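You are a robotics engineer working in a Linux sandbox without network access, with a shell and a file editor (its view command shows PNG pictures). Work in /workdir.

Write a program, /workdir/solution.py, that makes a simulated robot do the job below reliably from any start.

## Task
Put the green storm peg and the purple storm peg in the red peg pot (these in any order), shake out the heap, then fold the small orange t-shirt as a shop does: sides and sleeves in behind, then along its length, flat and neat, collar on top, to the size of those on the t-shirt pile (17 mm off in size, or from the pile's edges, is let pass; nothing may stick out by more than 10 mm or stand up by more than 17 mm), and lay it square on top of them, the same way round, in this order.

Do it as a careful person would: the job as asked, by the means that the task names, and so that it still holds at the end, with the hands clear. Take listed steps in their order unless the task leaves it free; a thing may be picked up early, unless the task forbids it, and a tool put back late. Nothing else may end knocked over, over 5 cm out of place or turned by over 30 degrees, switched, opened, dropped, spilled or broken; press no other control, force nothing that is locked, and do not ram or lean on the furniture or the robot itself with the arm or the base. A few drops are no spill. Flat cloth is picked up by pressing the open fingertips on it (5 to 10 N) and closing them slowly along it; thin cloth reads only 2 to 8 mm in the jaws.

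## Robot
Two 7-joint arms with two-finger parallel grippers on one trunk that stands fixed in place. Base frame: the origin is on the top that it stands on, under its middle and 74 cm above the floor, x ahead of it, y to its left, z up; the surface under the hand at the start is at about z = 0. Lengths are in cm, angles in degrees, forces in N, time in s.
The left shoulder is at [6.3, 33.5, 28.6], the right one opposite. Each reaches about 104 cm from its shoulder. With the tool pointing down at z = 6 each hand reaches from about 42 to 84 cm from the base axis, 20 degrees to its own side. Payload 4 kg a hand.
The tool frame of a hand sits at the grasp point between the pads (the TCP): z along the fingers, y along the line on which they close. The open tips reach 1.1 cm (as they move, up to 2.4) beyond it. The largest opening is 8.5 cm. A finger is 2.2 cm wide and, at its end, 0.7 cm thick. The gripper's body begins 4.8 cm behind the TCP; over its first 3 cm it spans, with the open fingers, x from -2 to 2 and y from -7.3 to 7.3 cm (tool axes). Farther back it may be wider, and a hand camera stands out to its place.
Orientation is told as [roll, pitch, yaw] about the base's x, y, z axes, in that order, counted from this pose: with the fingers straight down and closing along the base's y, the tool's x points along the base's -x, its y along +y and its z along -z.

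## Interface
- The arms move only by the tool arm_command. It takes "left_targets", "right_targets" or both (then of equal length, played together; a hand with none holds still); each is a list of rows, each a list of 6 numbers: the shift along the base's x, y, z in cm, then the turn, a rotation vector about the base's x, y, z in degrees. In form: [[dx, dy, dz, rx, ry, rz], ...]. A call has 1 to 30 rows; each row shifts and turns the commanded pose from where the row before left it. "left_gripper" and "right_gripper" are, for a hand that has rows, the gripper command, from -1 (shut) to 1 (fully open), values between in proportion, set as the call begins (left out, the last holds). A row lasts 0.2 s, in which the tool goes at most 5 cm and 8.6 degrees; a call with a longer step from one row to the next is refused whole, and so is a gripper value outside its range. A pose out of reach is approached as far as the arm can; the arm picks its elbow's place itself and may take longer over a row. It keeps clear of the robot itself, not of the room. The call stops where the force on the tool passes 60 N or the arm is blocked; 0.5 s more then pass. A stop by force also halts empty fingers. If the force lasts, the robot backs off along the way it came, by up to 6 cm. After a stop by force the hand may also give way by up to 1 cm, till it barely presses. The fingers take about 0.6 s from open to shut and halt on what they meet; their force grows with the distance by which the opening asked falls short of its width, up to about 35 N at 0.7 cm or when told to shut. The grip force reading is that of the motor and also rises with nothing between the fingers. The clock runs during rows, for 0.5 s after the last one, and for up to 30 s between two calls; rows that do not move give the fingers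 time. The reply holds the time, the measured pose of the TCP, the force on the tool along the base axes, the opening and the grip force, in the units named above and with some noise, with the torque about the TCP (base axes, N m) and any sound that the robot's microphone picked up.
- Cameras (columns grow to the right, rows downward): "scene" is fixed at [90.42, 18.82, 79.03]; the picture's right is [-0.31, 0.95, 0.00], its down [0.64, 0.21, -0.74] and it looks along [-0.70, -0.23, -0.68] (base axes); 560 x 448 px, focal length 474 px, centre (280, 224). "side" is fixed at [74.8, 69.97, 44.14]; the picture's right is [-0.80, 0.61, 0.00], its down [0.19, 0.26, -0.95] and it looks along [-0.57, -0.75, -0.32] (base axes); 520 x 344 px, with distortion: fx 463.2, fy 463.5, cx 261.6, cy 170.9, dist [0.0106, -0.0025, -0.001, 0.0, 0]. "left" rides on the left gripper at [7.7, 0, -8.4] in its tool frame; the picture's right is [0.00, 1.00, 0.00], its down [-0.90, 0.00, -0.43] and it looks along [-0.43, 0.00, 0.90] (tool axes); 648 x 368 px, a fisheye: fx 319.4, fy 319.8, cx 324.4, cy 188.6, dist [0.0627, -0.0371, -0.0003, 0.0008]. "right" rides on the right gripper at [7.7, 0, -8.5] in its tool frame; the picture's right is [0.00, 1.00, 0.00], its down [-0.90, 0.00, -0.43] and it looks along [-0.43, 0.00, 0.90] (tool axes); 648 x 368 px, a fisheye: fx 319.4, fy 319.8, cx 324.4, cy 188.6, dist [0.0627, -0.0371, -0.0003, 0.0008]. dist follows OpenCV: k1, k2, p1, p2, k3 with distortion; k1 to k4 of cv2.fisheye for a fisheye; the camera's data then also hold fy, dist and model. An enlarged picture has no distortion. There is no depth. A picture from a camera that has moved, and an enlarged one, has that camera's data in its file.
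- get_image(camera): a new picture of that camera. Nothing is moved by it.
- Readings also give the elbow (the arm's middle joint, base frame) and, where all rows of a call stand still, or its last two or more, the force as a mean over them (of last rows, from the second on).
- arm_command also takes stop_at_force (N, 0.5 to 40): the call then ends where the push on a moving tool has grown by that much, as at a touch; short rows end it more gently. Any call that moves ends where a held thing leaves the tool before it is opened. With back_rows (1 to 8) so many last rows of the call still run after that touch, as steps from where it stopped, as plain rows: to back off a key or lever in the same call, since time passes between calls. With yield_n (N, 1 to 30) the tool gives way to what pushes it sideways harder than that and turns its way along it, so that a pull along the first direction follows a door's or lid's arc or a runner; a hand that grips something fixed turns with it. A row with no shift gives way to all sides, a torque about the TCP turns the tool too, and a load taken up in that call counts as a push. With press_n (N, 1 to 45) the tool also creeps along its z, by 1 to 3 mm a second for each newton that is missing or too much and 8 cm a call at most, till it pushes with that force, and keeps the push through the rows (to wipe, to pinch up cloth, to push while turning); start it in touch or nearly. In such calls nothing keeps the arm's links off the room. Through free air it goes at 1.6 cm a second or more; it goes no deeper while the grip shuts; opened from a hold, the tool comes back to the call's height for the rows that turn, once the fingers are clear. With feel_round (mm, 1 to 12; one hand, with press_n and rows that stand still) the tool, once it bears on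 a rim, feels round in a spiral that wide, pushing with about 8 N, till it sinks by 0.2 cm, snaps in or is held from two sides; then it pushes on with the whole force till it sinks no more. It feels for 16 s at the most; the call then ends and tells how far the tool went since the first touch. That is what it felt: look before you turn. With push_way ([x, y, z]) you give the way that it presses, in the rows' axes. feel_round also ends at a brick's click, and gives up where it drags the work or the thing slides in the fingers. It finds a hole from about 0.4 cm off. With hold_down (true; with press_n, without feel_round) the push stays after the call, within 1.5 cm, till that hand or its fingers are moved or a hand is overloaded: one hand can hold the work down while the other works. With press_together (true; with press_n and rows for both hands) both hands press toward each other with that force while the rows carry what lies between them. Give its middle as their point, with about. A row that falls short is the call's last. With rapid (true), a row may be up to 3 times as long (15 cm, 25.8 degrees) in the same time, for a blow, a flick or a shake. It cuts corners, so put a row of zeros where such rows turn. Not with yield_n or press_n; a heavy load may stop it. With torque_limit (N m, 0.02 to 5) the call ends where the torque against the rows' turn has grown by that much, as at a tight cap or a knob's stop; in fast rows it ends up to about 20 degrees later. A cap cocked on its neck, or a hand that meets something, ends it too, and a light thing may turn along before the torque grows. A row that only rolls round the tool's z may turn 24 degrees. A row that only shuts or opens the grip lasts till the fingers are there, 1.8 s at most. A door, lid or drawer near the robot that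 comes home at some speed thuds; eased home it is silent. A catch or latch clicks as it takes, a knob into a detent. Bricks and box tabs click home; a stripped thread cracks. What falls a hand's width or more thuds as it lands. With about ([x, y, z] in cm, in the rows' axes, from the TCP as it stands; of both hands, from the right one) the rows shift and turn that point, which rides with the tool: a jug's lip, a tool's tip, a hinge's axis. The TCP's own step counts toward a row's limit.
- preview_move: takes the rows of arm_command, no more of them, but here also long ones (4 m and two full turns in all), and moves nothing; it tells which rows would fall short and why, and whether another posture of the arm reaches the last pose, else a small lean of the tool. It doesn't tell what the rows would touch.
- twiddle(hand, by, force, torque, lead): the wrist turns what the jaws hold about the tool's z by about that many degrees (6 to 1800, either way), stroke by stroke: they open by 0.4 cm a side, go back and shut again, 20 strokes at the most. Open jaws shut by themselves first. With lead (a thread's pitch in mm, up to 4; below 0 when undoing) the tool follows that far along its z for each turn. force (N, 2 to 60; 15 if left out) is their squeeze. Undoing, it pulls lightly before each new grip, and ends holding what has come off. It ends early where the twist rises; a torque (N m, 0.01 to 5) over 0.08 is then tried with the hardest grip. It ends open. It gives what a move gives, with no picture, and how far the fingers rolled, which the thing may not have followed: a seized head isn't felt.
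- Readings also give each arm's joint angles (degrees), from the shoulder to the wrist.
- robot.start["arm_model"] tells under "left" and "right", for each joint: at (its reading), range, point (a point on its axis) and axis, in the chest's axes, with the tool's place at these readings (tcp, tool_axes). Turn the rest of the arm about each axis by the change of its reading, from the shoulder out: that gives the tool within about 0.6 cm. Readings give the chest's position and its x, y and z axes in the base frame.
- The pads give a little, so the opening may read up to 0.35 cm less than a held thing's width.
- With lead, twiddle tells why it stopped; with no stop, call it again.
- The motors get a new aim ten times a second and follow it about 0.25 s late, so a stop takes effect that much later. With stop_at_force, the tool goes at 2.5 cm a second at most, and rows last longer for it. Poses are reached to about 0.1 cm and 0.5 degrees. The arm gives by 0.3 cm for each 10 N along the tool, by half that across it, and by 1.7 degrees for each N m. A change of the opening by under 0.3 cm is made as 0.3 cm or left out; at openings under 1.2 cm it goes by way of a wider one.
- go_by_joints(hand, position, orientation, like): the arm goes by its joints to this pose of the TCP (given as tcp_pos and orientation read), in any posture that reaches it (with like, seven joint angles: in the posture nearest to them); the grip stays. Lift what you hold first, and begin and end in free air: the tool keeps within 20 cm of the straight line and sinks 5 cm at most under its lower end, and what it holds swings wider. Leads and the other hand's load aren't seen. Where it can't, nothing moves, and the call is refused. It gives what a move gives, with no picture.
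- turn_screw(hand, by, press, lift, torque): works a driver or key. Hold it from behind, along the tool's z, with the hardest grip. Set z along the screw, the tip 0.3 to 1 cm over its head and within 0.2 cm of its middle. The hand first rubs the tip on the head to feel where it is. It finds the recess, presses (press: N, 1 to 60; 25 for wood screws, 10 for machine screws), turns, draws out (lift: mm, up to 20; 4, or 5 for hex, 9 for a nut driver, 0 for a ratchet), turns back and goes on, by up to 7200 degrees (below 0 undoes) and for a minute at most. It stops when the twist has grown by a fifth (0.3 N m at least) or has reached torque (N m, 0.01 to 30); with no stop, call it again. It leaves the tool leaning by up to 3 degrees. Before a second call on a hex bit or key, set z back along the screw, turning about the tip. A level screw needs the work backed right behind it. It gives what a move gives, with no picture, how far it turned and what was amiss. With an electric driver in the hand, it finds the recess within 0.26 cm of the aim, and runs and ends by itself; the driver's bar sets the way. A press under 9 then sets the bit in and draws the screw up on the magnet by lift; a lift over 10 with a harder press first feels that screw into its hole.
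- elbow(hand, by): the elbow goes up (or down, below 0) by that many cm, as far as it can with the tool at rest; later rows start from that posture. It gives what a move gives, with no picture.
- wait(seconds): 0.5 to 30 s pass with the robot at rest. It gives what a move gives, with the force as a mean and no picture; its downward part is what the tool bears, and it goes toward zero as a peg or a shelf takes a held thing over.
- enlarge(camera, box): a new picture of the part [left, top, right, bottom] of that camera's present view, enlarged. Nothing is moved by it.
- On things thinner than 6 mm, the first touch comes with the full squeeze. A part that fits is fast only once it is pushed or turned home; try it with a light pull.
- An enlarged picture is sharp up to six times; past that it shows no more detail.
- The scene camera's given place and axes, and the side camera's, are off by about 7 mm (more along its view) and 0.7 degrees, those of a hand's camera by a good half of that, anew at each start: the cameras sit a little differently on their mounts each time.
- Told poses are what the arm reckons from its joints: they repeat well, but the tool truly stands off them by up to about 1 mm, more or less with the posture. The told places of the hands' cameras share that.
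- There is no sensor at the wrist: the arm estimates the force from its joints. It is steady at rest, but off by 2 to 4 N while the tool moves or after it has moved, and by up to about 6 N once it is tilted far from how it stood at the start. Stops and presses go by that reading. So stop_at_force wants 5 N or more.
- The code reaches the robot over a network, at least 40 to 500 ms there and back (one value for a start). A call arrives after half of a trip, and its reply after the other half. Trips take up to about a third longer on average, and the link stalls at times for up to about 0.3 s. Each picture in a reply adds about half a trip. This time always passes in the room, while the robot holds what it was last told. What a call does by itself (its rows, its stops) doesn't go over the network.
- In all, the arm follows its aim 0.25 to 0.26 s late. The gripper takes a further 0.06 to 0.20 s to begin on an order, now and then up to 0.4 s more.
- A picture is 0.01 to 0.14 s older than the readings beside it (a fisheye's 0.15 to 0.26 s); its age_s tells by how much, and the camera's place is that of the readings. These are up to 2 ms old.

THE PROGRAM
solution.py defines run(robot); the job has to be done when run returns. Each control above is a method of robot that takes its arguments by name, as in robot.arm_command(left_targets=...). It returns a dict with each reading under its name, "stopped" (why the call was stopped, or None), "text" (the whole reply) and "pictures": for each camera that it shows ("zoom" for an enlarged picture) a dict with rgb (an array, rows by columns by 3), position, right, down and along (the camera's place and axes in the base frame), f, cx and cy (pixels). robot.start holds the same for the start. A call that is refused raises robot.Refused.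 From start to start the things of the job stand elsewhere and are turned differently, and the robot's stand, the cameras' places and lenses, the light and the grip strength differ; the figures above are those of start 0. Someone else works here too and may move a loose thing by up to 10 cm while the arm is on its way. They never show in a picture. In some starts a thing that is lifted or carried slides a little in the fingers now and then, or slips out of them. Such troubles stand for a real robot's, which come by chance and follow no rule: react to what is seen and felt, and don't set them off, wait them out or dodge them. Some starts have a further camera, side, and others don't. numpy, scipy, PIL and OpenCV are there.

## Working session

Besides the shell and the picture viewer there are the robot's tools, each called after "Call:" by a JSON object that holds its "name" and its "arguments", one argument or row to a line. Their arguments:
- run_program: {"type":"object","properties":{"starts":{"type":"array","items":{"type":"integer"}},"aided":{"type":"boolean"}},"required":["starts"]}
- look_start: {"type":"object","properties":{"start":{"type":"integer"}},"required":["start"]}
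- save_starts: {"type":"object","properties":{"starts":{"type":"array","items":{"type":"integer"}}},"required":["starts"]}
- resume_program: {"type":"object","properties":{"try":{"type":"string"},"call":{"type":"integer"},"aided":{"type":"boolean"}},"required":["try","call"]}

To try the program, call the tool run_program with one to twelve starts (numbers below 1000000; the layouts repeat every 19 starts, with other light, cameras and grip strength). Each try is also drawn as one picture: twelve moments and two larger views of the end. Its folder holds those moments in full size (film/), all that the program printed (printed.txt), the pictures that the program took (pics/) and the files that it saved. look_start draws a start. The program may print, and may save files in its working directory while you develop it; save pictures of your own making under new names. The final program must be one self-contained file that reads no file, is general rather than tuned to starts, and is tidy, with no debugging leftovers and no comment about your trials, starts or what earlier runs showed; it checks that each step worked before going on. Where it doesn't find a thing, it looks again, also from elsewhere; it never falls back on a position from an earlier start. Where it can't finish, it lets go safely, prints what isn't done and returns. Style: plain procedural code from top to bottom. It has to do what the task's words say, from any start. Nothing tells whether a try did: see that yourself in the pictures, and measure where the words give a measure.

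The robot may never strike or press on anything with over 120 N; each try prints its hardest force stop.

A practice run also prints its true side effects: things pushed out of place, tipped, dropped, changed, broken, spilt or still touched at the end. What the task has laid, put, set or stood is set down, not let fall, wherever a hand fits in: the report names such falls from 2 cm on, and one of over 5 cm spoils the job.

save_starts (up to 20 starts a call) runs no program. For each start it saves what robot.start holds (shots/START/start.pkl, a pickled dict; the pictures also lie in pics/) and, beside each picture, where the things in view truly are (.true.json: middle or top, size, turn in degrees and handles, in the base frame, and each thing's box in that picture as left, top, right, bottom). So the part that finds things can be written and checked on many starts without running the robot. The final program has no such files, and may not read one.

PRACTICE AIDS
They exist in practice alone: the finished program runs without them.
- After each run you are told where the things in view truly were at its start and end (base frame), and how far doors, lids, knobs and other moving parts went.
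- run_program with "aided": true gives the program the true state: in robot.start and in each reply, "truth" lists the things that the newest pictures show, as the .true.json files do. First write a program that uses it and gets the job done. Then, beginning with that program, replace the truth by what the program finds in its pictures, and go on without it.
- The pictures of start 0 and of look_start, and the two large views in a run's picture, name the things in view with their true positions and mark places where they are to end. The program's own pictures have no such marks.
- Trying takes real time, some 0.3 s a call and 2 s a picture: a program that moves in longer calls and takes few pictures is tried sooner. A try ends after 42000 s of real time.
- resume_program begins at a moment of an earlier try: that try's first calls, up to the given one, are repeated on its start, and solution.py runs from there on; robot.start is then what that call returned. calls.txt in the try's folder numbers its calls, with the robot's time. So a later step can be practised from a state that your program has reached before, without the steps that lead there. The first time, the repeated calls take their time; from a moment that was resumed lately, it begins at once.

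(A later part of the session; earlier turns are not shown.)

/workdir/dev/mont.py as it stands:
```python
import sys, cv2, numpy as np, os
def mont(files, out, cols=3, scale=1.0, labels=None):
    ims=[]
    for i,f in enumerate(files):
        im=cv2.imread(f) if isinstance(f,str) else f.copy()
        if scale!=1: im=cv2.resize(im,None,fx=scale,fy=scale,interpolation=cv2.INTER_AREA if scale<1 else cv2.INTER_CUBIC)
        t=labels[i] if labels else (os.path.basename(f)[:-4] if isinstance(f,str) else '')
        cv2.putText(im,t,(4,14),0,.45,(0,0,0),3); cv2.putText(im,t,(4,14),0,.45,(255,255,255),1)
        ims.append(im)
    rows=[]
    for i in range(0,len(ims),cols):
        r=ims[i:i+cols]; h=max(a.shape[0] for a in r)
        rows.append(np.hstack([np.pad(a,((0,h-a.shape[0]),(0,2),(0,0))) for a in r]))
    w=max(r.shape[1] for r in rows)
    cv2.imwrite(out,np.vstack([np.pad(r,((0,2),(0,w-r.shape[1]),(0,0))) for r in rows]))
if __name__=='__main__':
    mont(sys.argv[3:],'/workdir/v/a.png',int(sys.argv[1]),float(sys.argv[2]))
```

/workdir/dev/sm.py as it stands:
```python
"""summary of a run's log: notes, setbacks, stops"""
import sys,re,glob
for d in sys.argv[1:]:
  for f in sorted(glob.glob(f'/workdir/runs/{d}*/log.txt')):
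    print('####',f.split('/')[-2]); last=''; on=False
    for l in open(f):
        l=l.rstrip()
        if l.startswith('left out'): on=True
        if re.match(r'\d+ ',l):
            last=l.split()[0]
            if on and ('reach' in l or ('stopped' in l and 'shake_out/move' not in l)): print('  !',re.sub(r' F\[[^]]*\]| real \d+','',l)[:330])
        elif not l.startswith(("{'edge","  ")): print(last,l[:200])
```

Call:
{"name": "run_program", "arguments": {
  "starts": [324,344,364,384,404,424,444,464,485,505,525,547],
  "aided": true
}}

```text
start 324: the program ran to its end; ended at 459 s after 253 calls; force stops 0; side effects: none; picture: runs/018_start324/film.png
truly, at the start (base frame, cm): green storm peg middle [43.6, -23.9, 1.2], turned -79.0 degrees; red peg pot middle [27.4, -25.3, 3.4], turned -175.0 degrees; purple storm peg middle [37.6, -24.4, 1.2], turned -93.0 degrees; small orange t-shirt middle [36.8, -3.6, 3.0], its own corners (two of the hem, then the upper outer ends) [[36.0, 3.5, 0.2], [36.6, -2.0, 0.1], [26.6, -7.2, 0.1], [44.3, 2.4, 0.1]], the middle of its top edge [34.1, -12.2, 0.4], 20% lying open; peg tray middle [34.2, -24.7, 0.6], turned 95.0 degrees
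truly, at the end (base frame, cm): green storm peg middle [28.5, -25.3, 1.6], turned -155.0 degrees; red peg pot middle [28.5, -25.3, 3.4], turned -172.0 degrees; purple storm peg middle [28.3, -25.2, 3.2], turned -158.0 degrees; small orange t-shirt middle [34.5, 50.4, 7.4], its own corners (two of the hem, then the upper outer ends) [[31.3, 42.1, 7.1], [24.2, 46.9, 7.3], [36.1, 46.7, 7.1], [31.4, 51.6, 7.3]], the middle of its top edge [26.1, 44.4, 6.8], 26% lying open; folded yellow t-shirt middle [33.6, 48.8, 5.2], turned 119.0 degrees; folded green t-shirt middle [34.2, 49.0, 3.1], turned 120.0 degrees; folded blue t-shirt middle [33.0, 49.5, 1.0], turned 118.0 degrees

start 344: the program ran to its end; ended at 462 s after 256 calls; force stops 0; side effects: none; picture: runs/018_start344/film.png
truly, at the start (base frame, cm): green storm peg middle [39.1, -28.3, 1.2], turned -96.0 degrees; red peg pot middle [23.2, -25.0, 3.4], turned 168.0 degrees; purple storm peg middle [33.2, -27.1, 1.2], turned -110.0 degrees; small orange t-shirt middle [29.2, 3.1, 3.0], its own corners (two of the hem, then the upper outer ends) [[30.0, -3.9, 0.2], [29.4, 1.6, 0.1], [39.4, 6.8, 0.1], [21.7, -2.8, 0.1]], the middle of its top edge [31.9, 11.8, 0.4], 20% lying open; peg tray middle [29.8, -26.4, 0.6], turned 78.0 degrees
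truly, at the end (base frame, cm): green storm peg middle [23.7, -24.8, 1.6], turned -154.0 degrees; red peg pot middle [23.3, -25.1, 3.4], turned 168.0 degrees; purple storm peg middle [23.8, -24.9, 3.2], turned -157.0 degrees; small orange t-shirt middle [37.5, 50.2, 7.6], its own corners (two of the hem, then the upper outer ends) [[35.9, 56.3, 6.4], [29.8, 55.2, 7.1], [34.4, 45.8, 6.3], [36.8, 53.9, 8.5]], the middle of its top edge [28.2, 53.2, 6.6], 26% lying open; folded yellow t-shirt middle [35.3, 49.4, 5.2], turned 69.0 degrees; folded green t-shirt middle [35.8, 49.0, 3.1], turned 70.0 degrees; folded blue t-shirt middle [35.2, 49.8, 1.0], turned 68.0 degrees

start 364: the program ran to its end; ended at 400 s after 176 calls; force stops 0; side effects: none; picture: runs/018_start364/film.png
truly, at the start (base frame, cm): green storm peg middle [41.9, -29.6, 1.2], turned -98.0 degrees; red peg pot middle [26.1, -25.6, 3.4], turned 166.0 degrees; purple storm peg middle [36.1, -28.1, 1.2], turned -112.0 degrees; small orange t-shirt middle [29.2, 3.1, 3.0], its own corners (two of the hem, then the upper outer ends) [[30.0, -3.9, 0.2], [29.4, 1.6, 0.1], [39.4, 6.8, 0.1], [21.7, -2.8, 0.1]], the middle of its top edge [31.9, 11.8, 0.4], 20% lying open; peg tray middle [32.7, -27.3, 0.6], turned 76.0 degrees
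truly, at the end (base frame, cm): green storm peg middle [26.2, -25.5, 1.6], turned -161.0 degrees; red peg pot middle [26.1, -25.6, 3.4], turned 166.0 degrees; purple storm peg middle [26.0, -25.5, 3.2], turned -160.0 degrees; small orange t-shirt middle [31.5, 9.5, 2.0], its own corners (two of the hem, then the upper outer ends) [[30.7, 1.8, 1.4], [32.8, 14.3, 3.6], [31.4, 6.4, 3.1], [33.7, 11.3, 2.8]], the middle of its top edge [40.4, 8.1, 1.4], 24% lying open; folded yellow t-shirt middle [28.0, 48.7, 5.2], turned 92.0 degrees; peg tray middle [32.7, -27.3, 0.6], turned 76.0 degrees; folded green t-shirt middle [28.5, 48.2, 3.1], turned 94.0 degrees; folded blue t-shirt middle [27.0, 48.5, 1.0], turned 92.0 degrees

start 384: the program ran to its end; ended at 442 s after 212 calls; force stops 0; side effects: none; picture: runs/018_start384/film.png
truly, at the start (base frame, cm): green storm peg middle [37.7, -28.4, 1.2], turned -75.0 degrees; red peg pot middle [21.6, -30.9, 3.4], turned -171.0 degrees; purple storm peg middle [31.8, -29.3, 1.2], turned -89.0 degrees; small orange t-shirt middle [29.2, -6.8, 3.0], its own corners (two of the hem, then the upper outer ends) [[30.0, -13.9, 0.2], [29.4, -8.4, 0.1], [39.4, -3.2, 0.1], [21.7, -12.8, 0.1]], the middle of its top edge [31.9, 1.8, 0.4], 20% lying open; peg tray middle [28.3, -29.9, 0.6], turned 99.0 degrees
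truly, at the end (base frame, cm): green storm peg middle [22.0, -30.7, 1.6], turned 8.0 degrees; red peg pot middle [22.0, -30.7, 3.4], turned -172.0 degrees; purple storm peg middle [22.1, -30.7, 3.2], turned -171.0 degrees; small orange t-shirt middle [35.8, 37.6, 7.4], its own corners (two of the hem, then the upper outer ends) [[28.8, 31.8, 7.2], [28.0, 36.7, 7.2], [38.4, 36.6, 6.7], [35.1, 38.2, 7.3]], the middle of its top edge [25.5, 33.6, 6.4], 27% lying open; folded yellow t-shirt middle [34.6, 37.4, 5.2], turned 111.0 degrees; folded green t-shirt middle [35.2, 37.5, 3.1], turned 112.0 degrees; folded blue t-shirt middle [33.9, 37.7, 1.0], turned 110.0 degrees

start 404: the program ran to its end; ended at 344 s after 182 calls; force stops 0; side effects: none; picture: runs/018_start404/film.png
truly, at the start (base frame, cm): green storm peg middle [44.0, -26.4, 1.2], turned -91.0 degrees; red peg pot middle [27.8, -24.3, 3.4], turned 173.0 degrees; purple storm peg middle [38.0, -25.6, 1.2], turned -105.0 degrees; small orange t-shirt middle [34.2, -1.9, 3.0], its own corners (two of the hem, then the upper outer ends) [[35.0, -8.9, 0.2], [34.4, -3.4, 0.1], [44.4, 1.8, 0.1], [26.7, -7.8, 0.1]], the middle of its top edge [36.9, 6.8, 0.4], 20% lying open; peg tray middle [34.5, -25.2, 0.6], turned 83.0 degrees; folded yellow t-shirt middle [39.8, 42.4, 5.2], turned 94.0 degrees
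truly, at the end (base frame, cm): green storm peg middle [27.9, -24.1, 1.6], turned -156.0 degrees; red peg pot middle [27.6, -24.1, 3.4], turned 173.0 degrees; purple storm peg middle [27.7, -23.9, 3.2], turned -157.0 degrees; small orange t-shirt middle [42.0, 42.6, 7.4], its own corners (two of the hem, then the upper outer ends) [[33.4, 37.6, 7.3], [32.3, 43.6, 7.7], [41.4, 39.3, 7.0], [40.9, 46.8, 7.6]], the middle of its top edge [30.9, 40.0, 6.4], 29% lying open; folded yellow t-shirt middle [39.8, 42.4, 5.2], turned 94.0 degrees; folded green t-shirt middle [40.4, 42.4, 3.1], turned 95.0 degrees; folded blue t-shirt middle [39.1, 42.8, 1.0], turned 93.0 degrees

start 424: the program ran to its end; ended at 250 s after 137 calls; force stops 1, the hardest at 67 N; side effects: none; picture: runs/018_start424/film.png
truly, at the start (base frame, cm): green storm peg middle [37.5, -32.2, 1.2], turned -78.0 degrees; red peg pot middle [21.3, -33.8, 3.4], turned -174.0 degrees; purple storm peg middle [31.5, -32.8, 1.2], turned -92.0 degrees; small orange t-shirt middle [29.2, -1.9, 3.0], its own corners (two of the hem, then the upper outer ends) [[30.0, -8.9, 0.2], [29.4, -3.4, 0.1], [39.4, 1.8, 0.1], [21.7, -7.8, 0.1]], the middle of its top edge [31.9, 6.8, 0.4], 20% lying open; peg tray middle [28.0, -33.1, 0.6], turned 96.0 degrees
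truly, at the end (base frame, cm): green storm peg middle [21.6, -33.7, 1.6], turned -3.0 degrees; red peg pot middle [21.4, -33.9, 3.4], turned -175.0 degrees; purple storm peg middle [21.5, -34.0, 3.2], turned 175.0 degrees; small orange t-shirt middle [33.6, 1.9, 0.5], its own corners (two of the hem, then the upper outer ends) [[12.1, -2.7, 1.2], [11.5, 13.9, 1.8], [44.8, 22.8, 0.5], [42.1, 2.3, 1.5]], the middle of its top edge [53.4, -1.5, 0.2], 74% lying open; folded yellow t-shirt middle [32.7, 43.3, 5.2], turned 113.0 degrees; folded green t-shirt middle [33.2, 43.5, 3.1], turned 114.0 degrees; folded blue t-shirt middle [32.0, 43.9, 1.0], turned 112.0 degrees

start 444: the program ran to its end; ended at 566 s after 283 calls; force stops 0; side effects: none; picture: runs/018_start444/film.png
truly, at the start (base frame, cm): green storm peg middle [41.1, -23.4, 1.2], turned -64.0 degrees; red peg pot middle [25.7, -28.9, 3.4], turned -160.0 degrees; purple storm peg middle [35.4, -25.4, 1.2], turned -78.0 degrees; small orange t-shirt middle [29.2, 3.1, 3.0], its own corners (two of the hem, then the upper outer ends) [[30.0, -3.9, 0.2], [29.4, 1.6, 0.1], [39.4, 6.8, 0.1], [21.7, -2.8, 0.1]], the middle of its top edge [31.9, 11.8, 0.4], 20% lying open; peg tray middle [32.1, -26.6, 0.6], turned 110.0 degrees
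truly, at the end (base frame, cm): green storm peg middle [25.7, -28.6, 1.6], turned 11.0 degrees; red peg pot middle [25.7, -28.9, 3.4], turned -160.0 degrees; purple storm peg middle [25.6, -29.1, 3.2], turned -170.0 degrees; small orange t-shirt middle [33.7, 51.5, 7.7], its own corners (two of the hem, then the upper outer ends) [[29.9, 44.8, 6.4], [26.1, 51.7, 7.1], [31.3, 47.1, 8.0], [30.1, 52.3, 7.3]], the middle of its top edge [22.4, 48.6, 6.4], 26% lying open; folded yellow t-shirt middle [31.0, 50.5, 5.2], turned 84.0 degrees; folded green t-shirt middle [31.2, 49.5, 3.1], turned 88.0 degrees; folded blue t-shirt middle [30.2, 50.5, 1.0], turned 86.0 degrees

start 464: the program ran to its end; ended at 689 s after 344 calls; force stops 0; side effects: none; picture: runs/018_start464/film.png
truly, at the start (base frame, cm): green storm peg middle [39.0, -27.0, 1.2], turned -87.0 degrees; red peg pot middle [22.7, -26.0, 3.4], turned 177.0 degrees; purple storm peg middle [33.0, -26.7, 1.2], turned -101.0 degrees; small orange t-shirt middle [29.2, 3.1, 3.0], its own corners (two of the hem, then the upper outer ends) [[30.0, -3.9, 0.2], [29.4, 1.6, 0.1], [39.4, 6.8, 0.1], [21.7, -2.8, 0.1]], the middle of its top edge [31.9, 11.8, 0.4], 20% lying open; peg tray middle [29.5, -26.4, 0.6], turned 87.0 degrees; folded yellow t-shirt middle [30.5, 53.1, 5.2], turned 121.0 degrees
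truly, at the end (base frame, cm): green storm peg middle [22.9, -26.4, 1.6], turned -157.0 degrees; red peg pot middle [22.9, -26.2, 3.4], turned 176.0 degrees; purple storm peg middle [22.9, -26.5, 3.2], turned -157.0 degrees; small orange t-shirt middle [33.1, 56.4, 7.3], its own corners (two of the hem, then the upper outer ends) [[33.4, 43.2, 5.2], [41.8, 49.1, 2.4], [33.5, 50.8, 7.1], [26.7, 55.8, 8.3]], the middle of its top edge [21.6, 58.7, 6.8], 29% lying open; folded yellow t-shirt middle [30.5, 53.0, 5.2], turned 121.0 degrees; folded green t-shirt middle [31.0, 53.3, 3.1], turned 122.0 degrees; folded blue t-shirt middle [29.8, 53.7, 1.0], turned 119.0 degrees

start 485: the program ran to its end; ended at 436 s after 214 calls; force stops 0; side effects: none; picture: runs/018_start485/film.png
truly, at the start (base frame, cm): green storm peg middle [38.3, -36.5, 1.2], turned -95.0 degrees; red peg pot middle [22.3, -33.4, 3.4], turned 169.0 degrees; purple storm peg middle [32.4, -35.4, 1.2], turned -109.0 degrees; small orange t-shirt middle [31.8, -8.6, 3.0], its own corners (two of the hem, then the upper outer ends) [[31.0, -1.5, 0.2], [31.6, -7.0, 0.1], [21.6, -12.2, 0.1], [39.3, -2.6, 0.1]], the middle of its top edge [29.1, -17.2, 0.4], 20% lying open; peg tray middle [29.0, -34.7, 0.6], turned 79.0 degrees
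truly, at the end (base frame, cm): green storm peg middle [22.7, -33.7, 1.6], turned -4.0 degrees; red peg pot middle [22.5, -33.6, 3.4], turned 170.0 degrees; purple storm peg middle [23.0, -33.5, 3.2], turned -180.0 degrees; small orange t-shirt middle [29.6, 46.0, 7.3], its own corners (two of the hem, then the upper outer ends) [[22.8, 39.8, 7.1], [20.8, 45.0, 7.4], [28.7, 41.4, 6.9], [27.7, 49.3, 7.9]], the middle of its top edge [19.0, 43.0, 6.4], 27% lying open; folded yellow t-shirt middle [28.3, 45.5, 5.2], turned 105.0 degrees; folded green t-shirt middle [28.9, 45.6, 3.1], turned 106.0 degrees; folded blue t-shirt middle [27.6, 45.5, 1.0], turned 104.0 degrees

start 505: the program ran to its end; ended at 495 s after 202 calls; force stops 0; side effects: none; picture: runs/018_start505/film.png
truly, at the start (base frame, cm): green storm peg middle [43.0, -24.3, 1.2], turned -82.0 degrees; red peg pot middle [26.8, -24.9, 3.4], turned -178.0 degrees; purple storm peg middle [37.0, -24.5, 1.2], turned -96.0 degrees; small orange t-shirt middle [34.2, -1.8, 3.0], its own corners (two of the hem, then the upper outer ends) [[35.0, -8.9, 0.2], [34.4, -3.4, 0.1], [44.4, 1.8, 0.1], [26.7, -7.8, 0.1]], the middle of its top edge [36.9, 6.8, 0.4], 20% lying open; peg tray middle [33.5, -24.6, 0.6], turned 92.0 degrees; folded yellow t-shirt middle [35.8, 43.1, 5.2], turned 85.0 degrees; folded green t-shirt middle [36.4, 42.9, 3.1], turned 86.0 degrees; folded blue t-shirt middle [35.5, 44.2, 1.0], turned 83.0 degrees
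truly, at the end (base frame, cm): green storm peg middle [27.1, -24.2, 1.6], turned -155.0 degrees; red peg pot middle [27.0, -24.3, 3.4], turned -175.0 degrees; purple storm peg middle [26.5, -24.5, 3.2], turned -155.0 degrees; small orange t-shirt middle [37.6, 43.2, 7.4], its own corners (two of the hem, then the upper outer ends) [[29.0, 38.8, 7.4], [28.0, 46.1, 7.3], [36.6, 39.9, 6.7], [38.1, 45.7, 7.1]], the middle of its top edge [27.1, 41.9, 6.8], 27% lying open; folded yellow t-shirt middle [35.8, 43.1, 5.2], turned 85.0 degrees; folded green t-shirt middle [36.4, 42.9, 3.1], turned 86.0 degrees; folded blue t-shirt middle [35.5, 44.2, 1.0], turned 83.0 degrees

start 525: the program ran to its end; ended at 404 s after 215 calls; force stops 0; side effects: none; picture: runs/018_start525/film.png
truly, at the start (base frame, cm): green storm peg middle [46.6, -36.2, 1.2], turned -92.0 degrees; red peg pot middle [30.4, -34.0, 3.4], turned 172.0 degrees; purple storm peg middle [40.6, -35.4, 1.2], turned -106.0 degrees; small orange t-shirt middle [34.2, -6.8, 3.0], its own corners (two of the hem, then the upper outer ends) [[35.0, -13.9, 0.2], [34.4, -8.4, 0.1], [44.4, -3.2, 0.1], [26.7, -12.8, 0.1]], the middle of its top edge [36.9, 1.8, 0.4], 20% lying open; peg tray middle [37.1, -34.9, 0.6], turned 82.0 degrees
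truly, at the end (base frame, cm): green storm peg middle [30.9, -34.1, 1.6], turned -3.0 degrees; red peg pot middle [30.4, -34.0, 3.4], turned 172.0 degrees; purple storm peg middle [31.0, -33.9, 3.2], turned 176.0 degrees; small orange t-shirt middle [36.7, 42.2, 7.4], its own corners (two of the hem, then the upper outer ends) [[29.2, 36.8, 7.5], [28.8, 44.6, 7.3], [34.5, 38.7, 7.0], [34.7, 44.1, 7.3]], the middle of its top edge [26.0, 41.3, 6.4], 29% lying open; folded yellow t-shirt middle [35.8, 42.7, 5.2], turned 93.0 degrees; folded green t-shirt middle [36.5, 42.6, 3.1], turned 94.0 degrees; folded blue t-shirt middle [35.1, 43.1, 1.0], turned 92.0 degrees

start 547: the program ran to its end; ended at 451 s after 224 calls; force stops 0; side effects: none; picture: runs/018_start547/film.png
truly, at the start (base frame, cm): green storm peg middle [43.2, -25.4, 1.2], turned -104.0 degrees; red peg pot middle [27.9, -19.8, 3.4], turned 160.0 degrees; purple storm peg middle [37.5, -23.4, 1.2], turned -118.0 degrees; small orange t-shirt middle [36.8, 1.4, 3.0], its own corners (two of the hem, then the upper outer ends) [[36.0, 8.5, 0.2], [36.6, 3.0, 0.1], [26.6, -2.2, 0.1], [44.3, 7.4, 0.1]], the middle of its top edge [34.1, -7.2, 0.4], 20% lying open; peg tray middle [34.2, -22.2, 0.6], turned 70.0 degrees
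truly, at the end (base frame, cm): green storm peg middle [28.2, -19.8, 1.6], turned -151.0 degrees; red peg pot middle [27.8, -19.8, 3.4], turned 160.0 degrees; purple storm peg middle [28.1, -19.8, 3.2], turned -150.0 degrees; small orange t-shirt middle [35.6, 50.3, 7.5], its own corners (two of the hem, then the upper outer ends) [[28.5, 45.2, 7.1], [25.3, 51.4, 7.3], [36.5, 46.9, 7.1], [36.2, 51.1, 7.5]], the middle of its top edge [25.3, 48.6, 6.5], 25% lying open; folded yellow t-shirt middle [34.4, 49.5, 5.2], turned 98.0 degrees; folded green t-shirt middle [35.1, 49.5, 3.1], turned 99.0 degrees; folded blue t-shirt middle [33.7, 49.5, 1.0], turned 96.0 degrees; peg tray middle [34.2, -22.2, 0.6], turned 70.0 degrees
```

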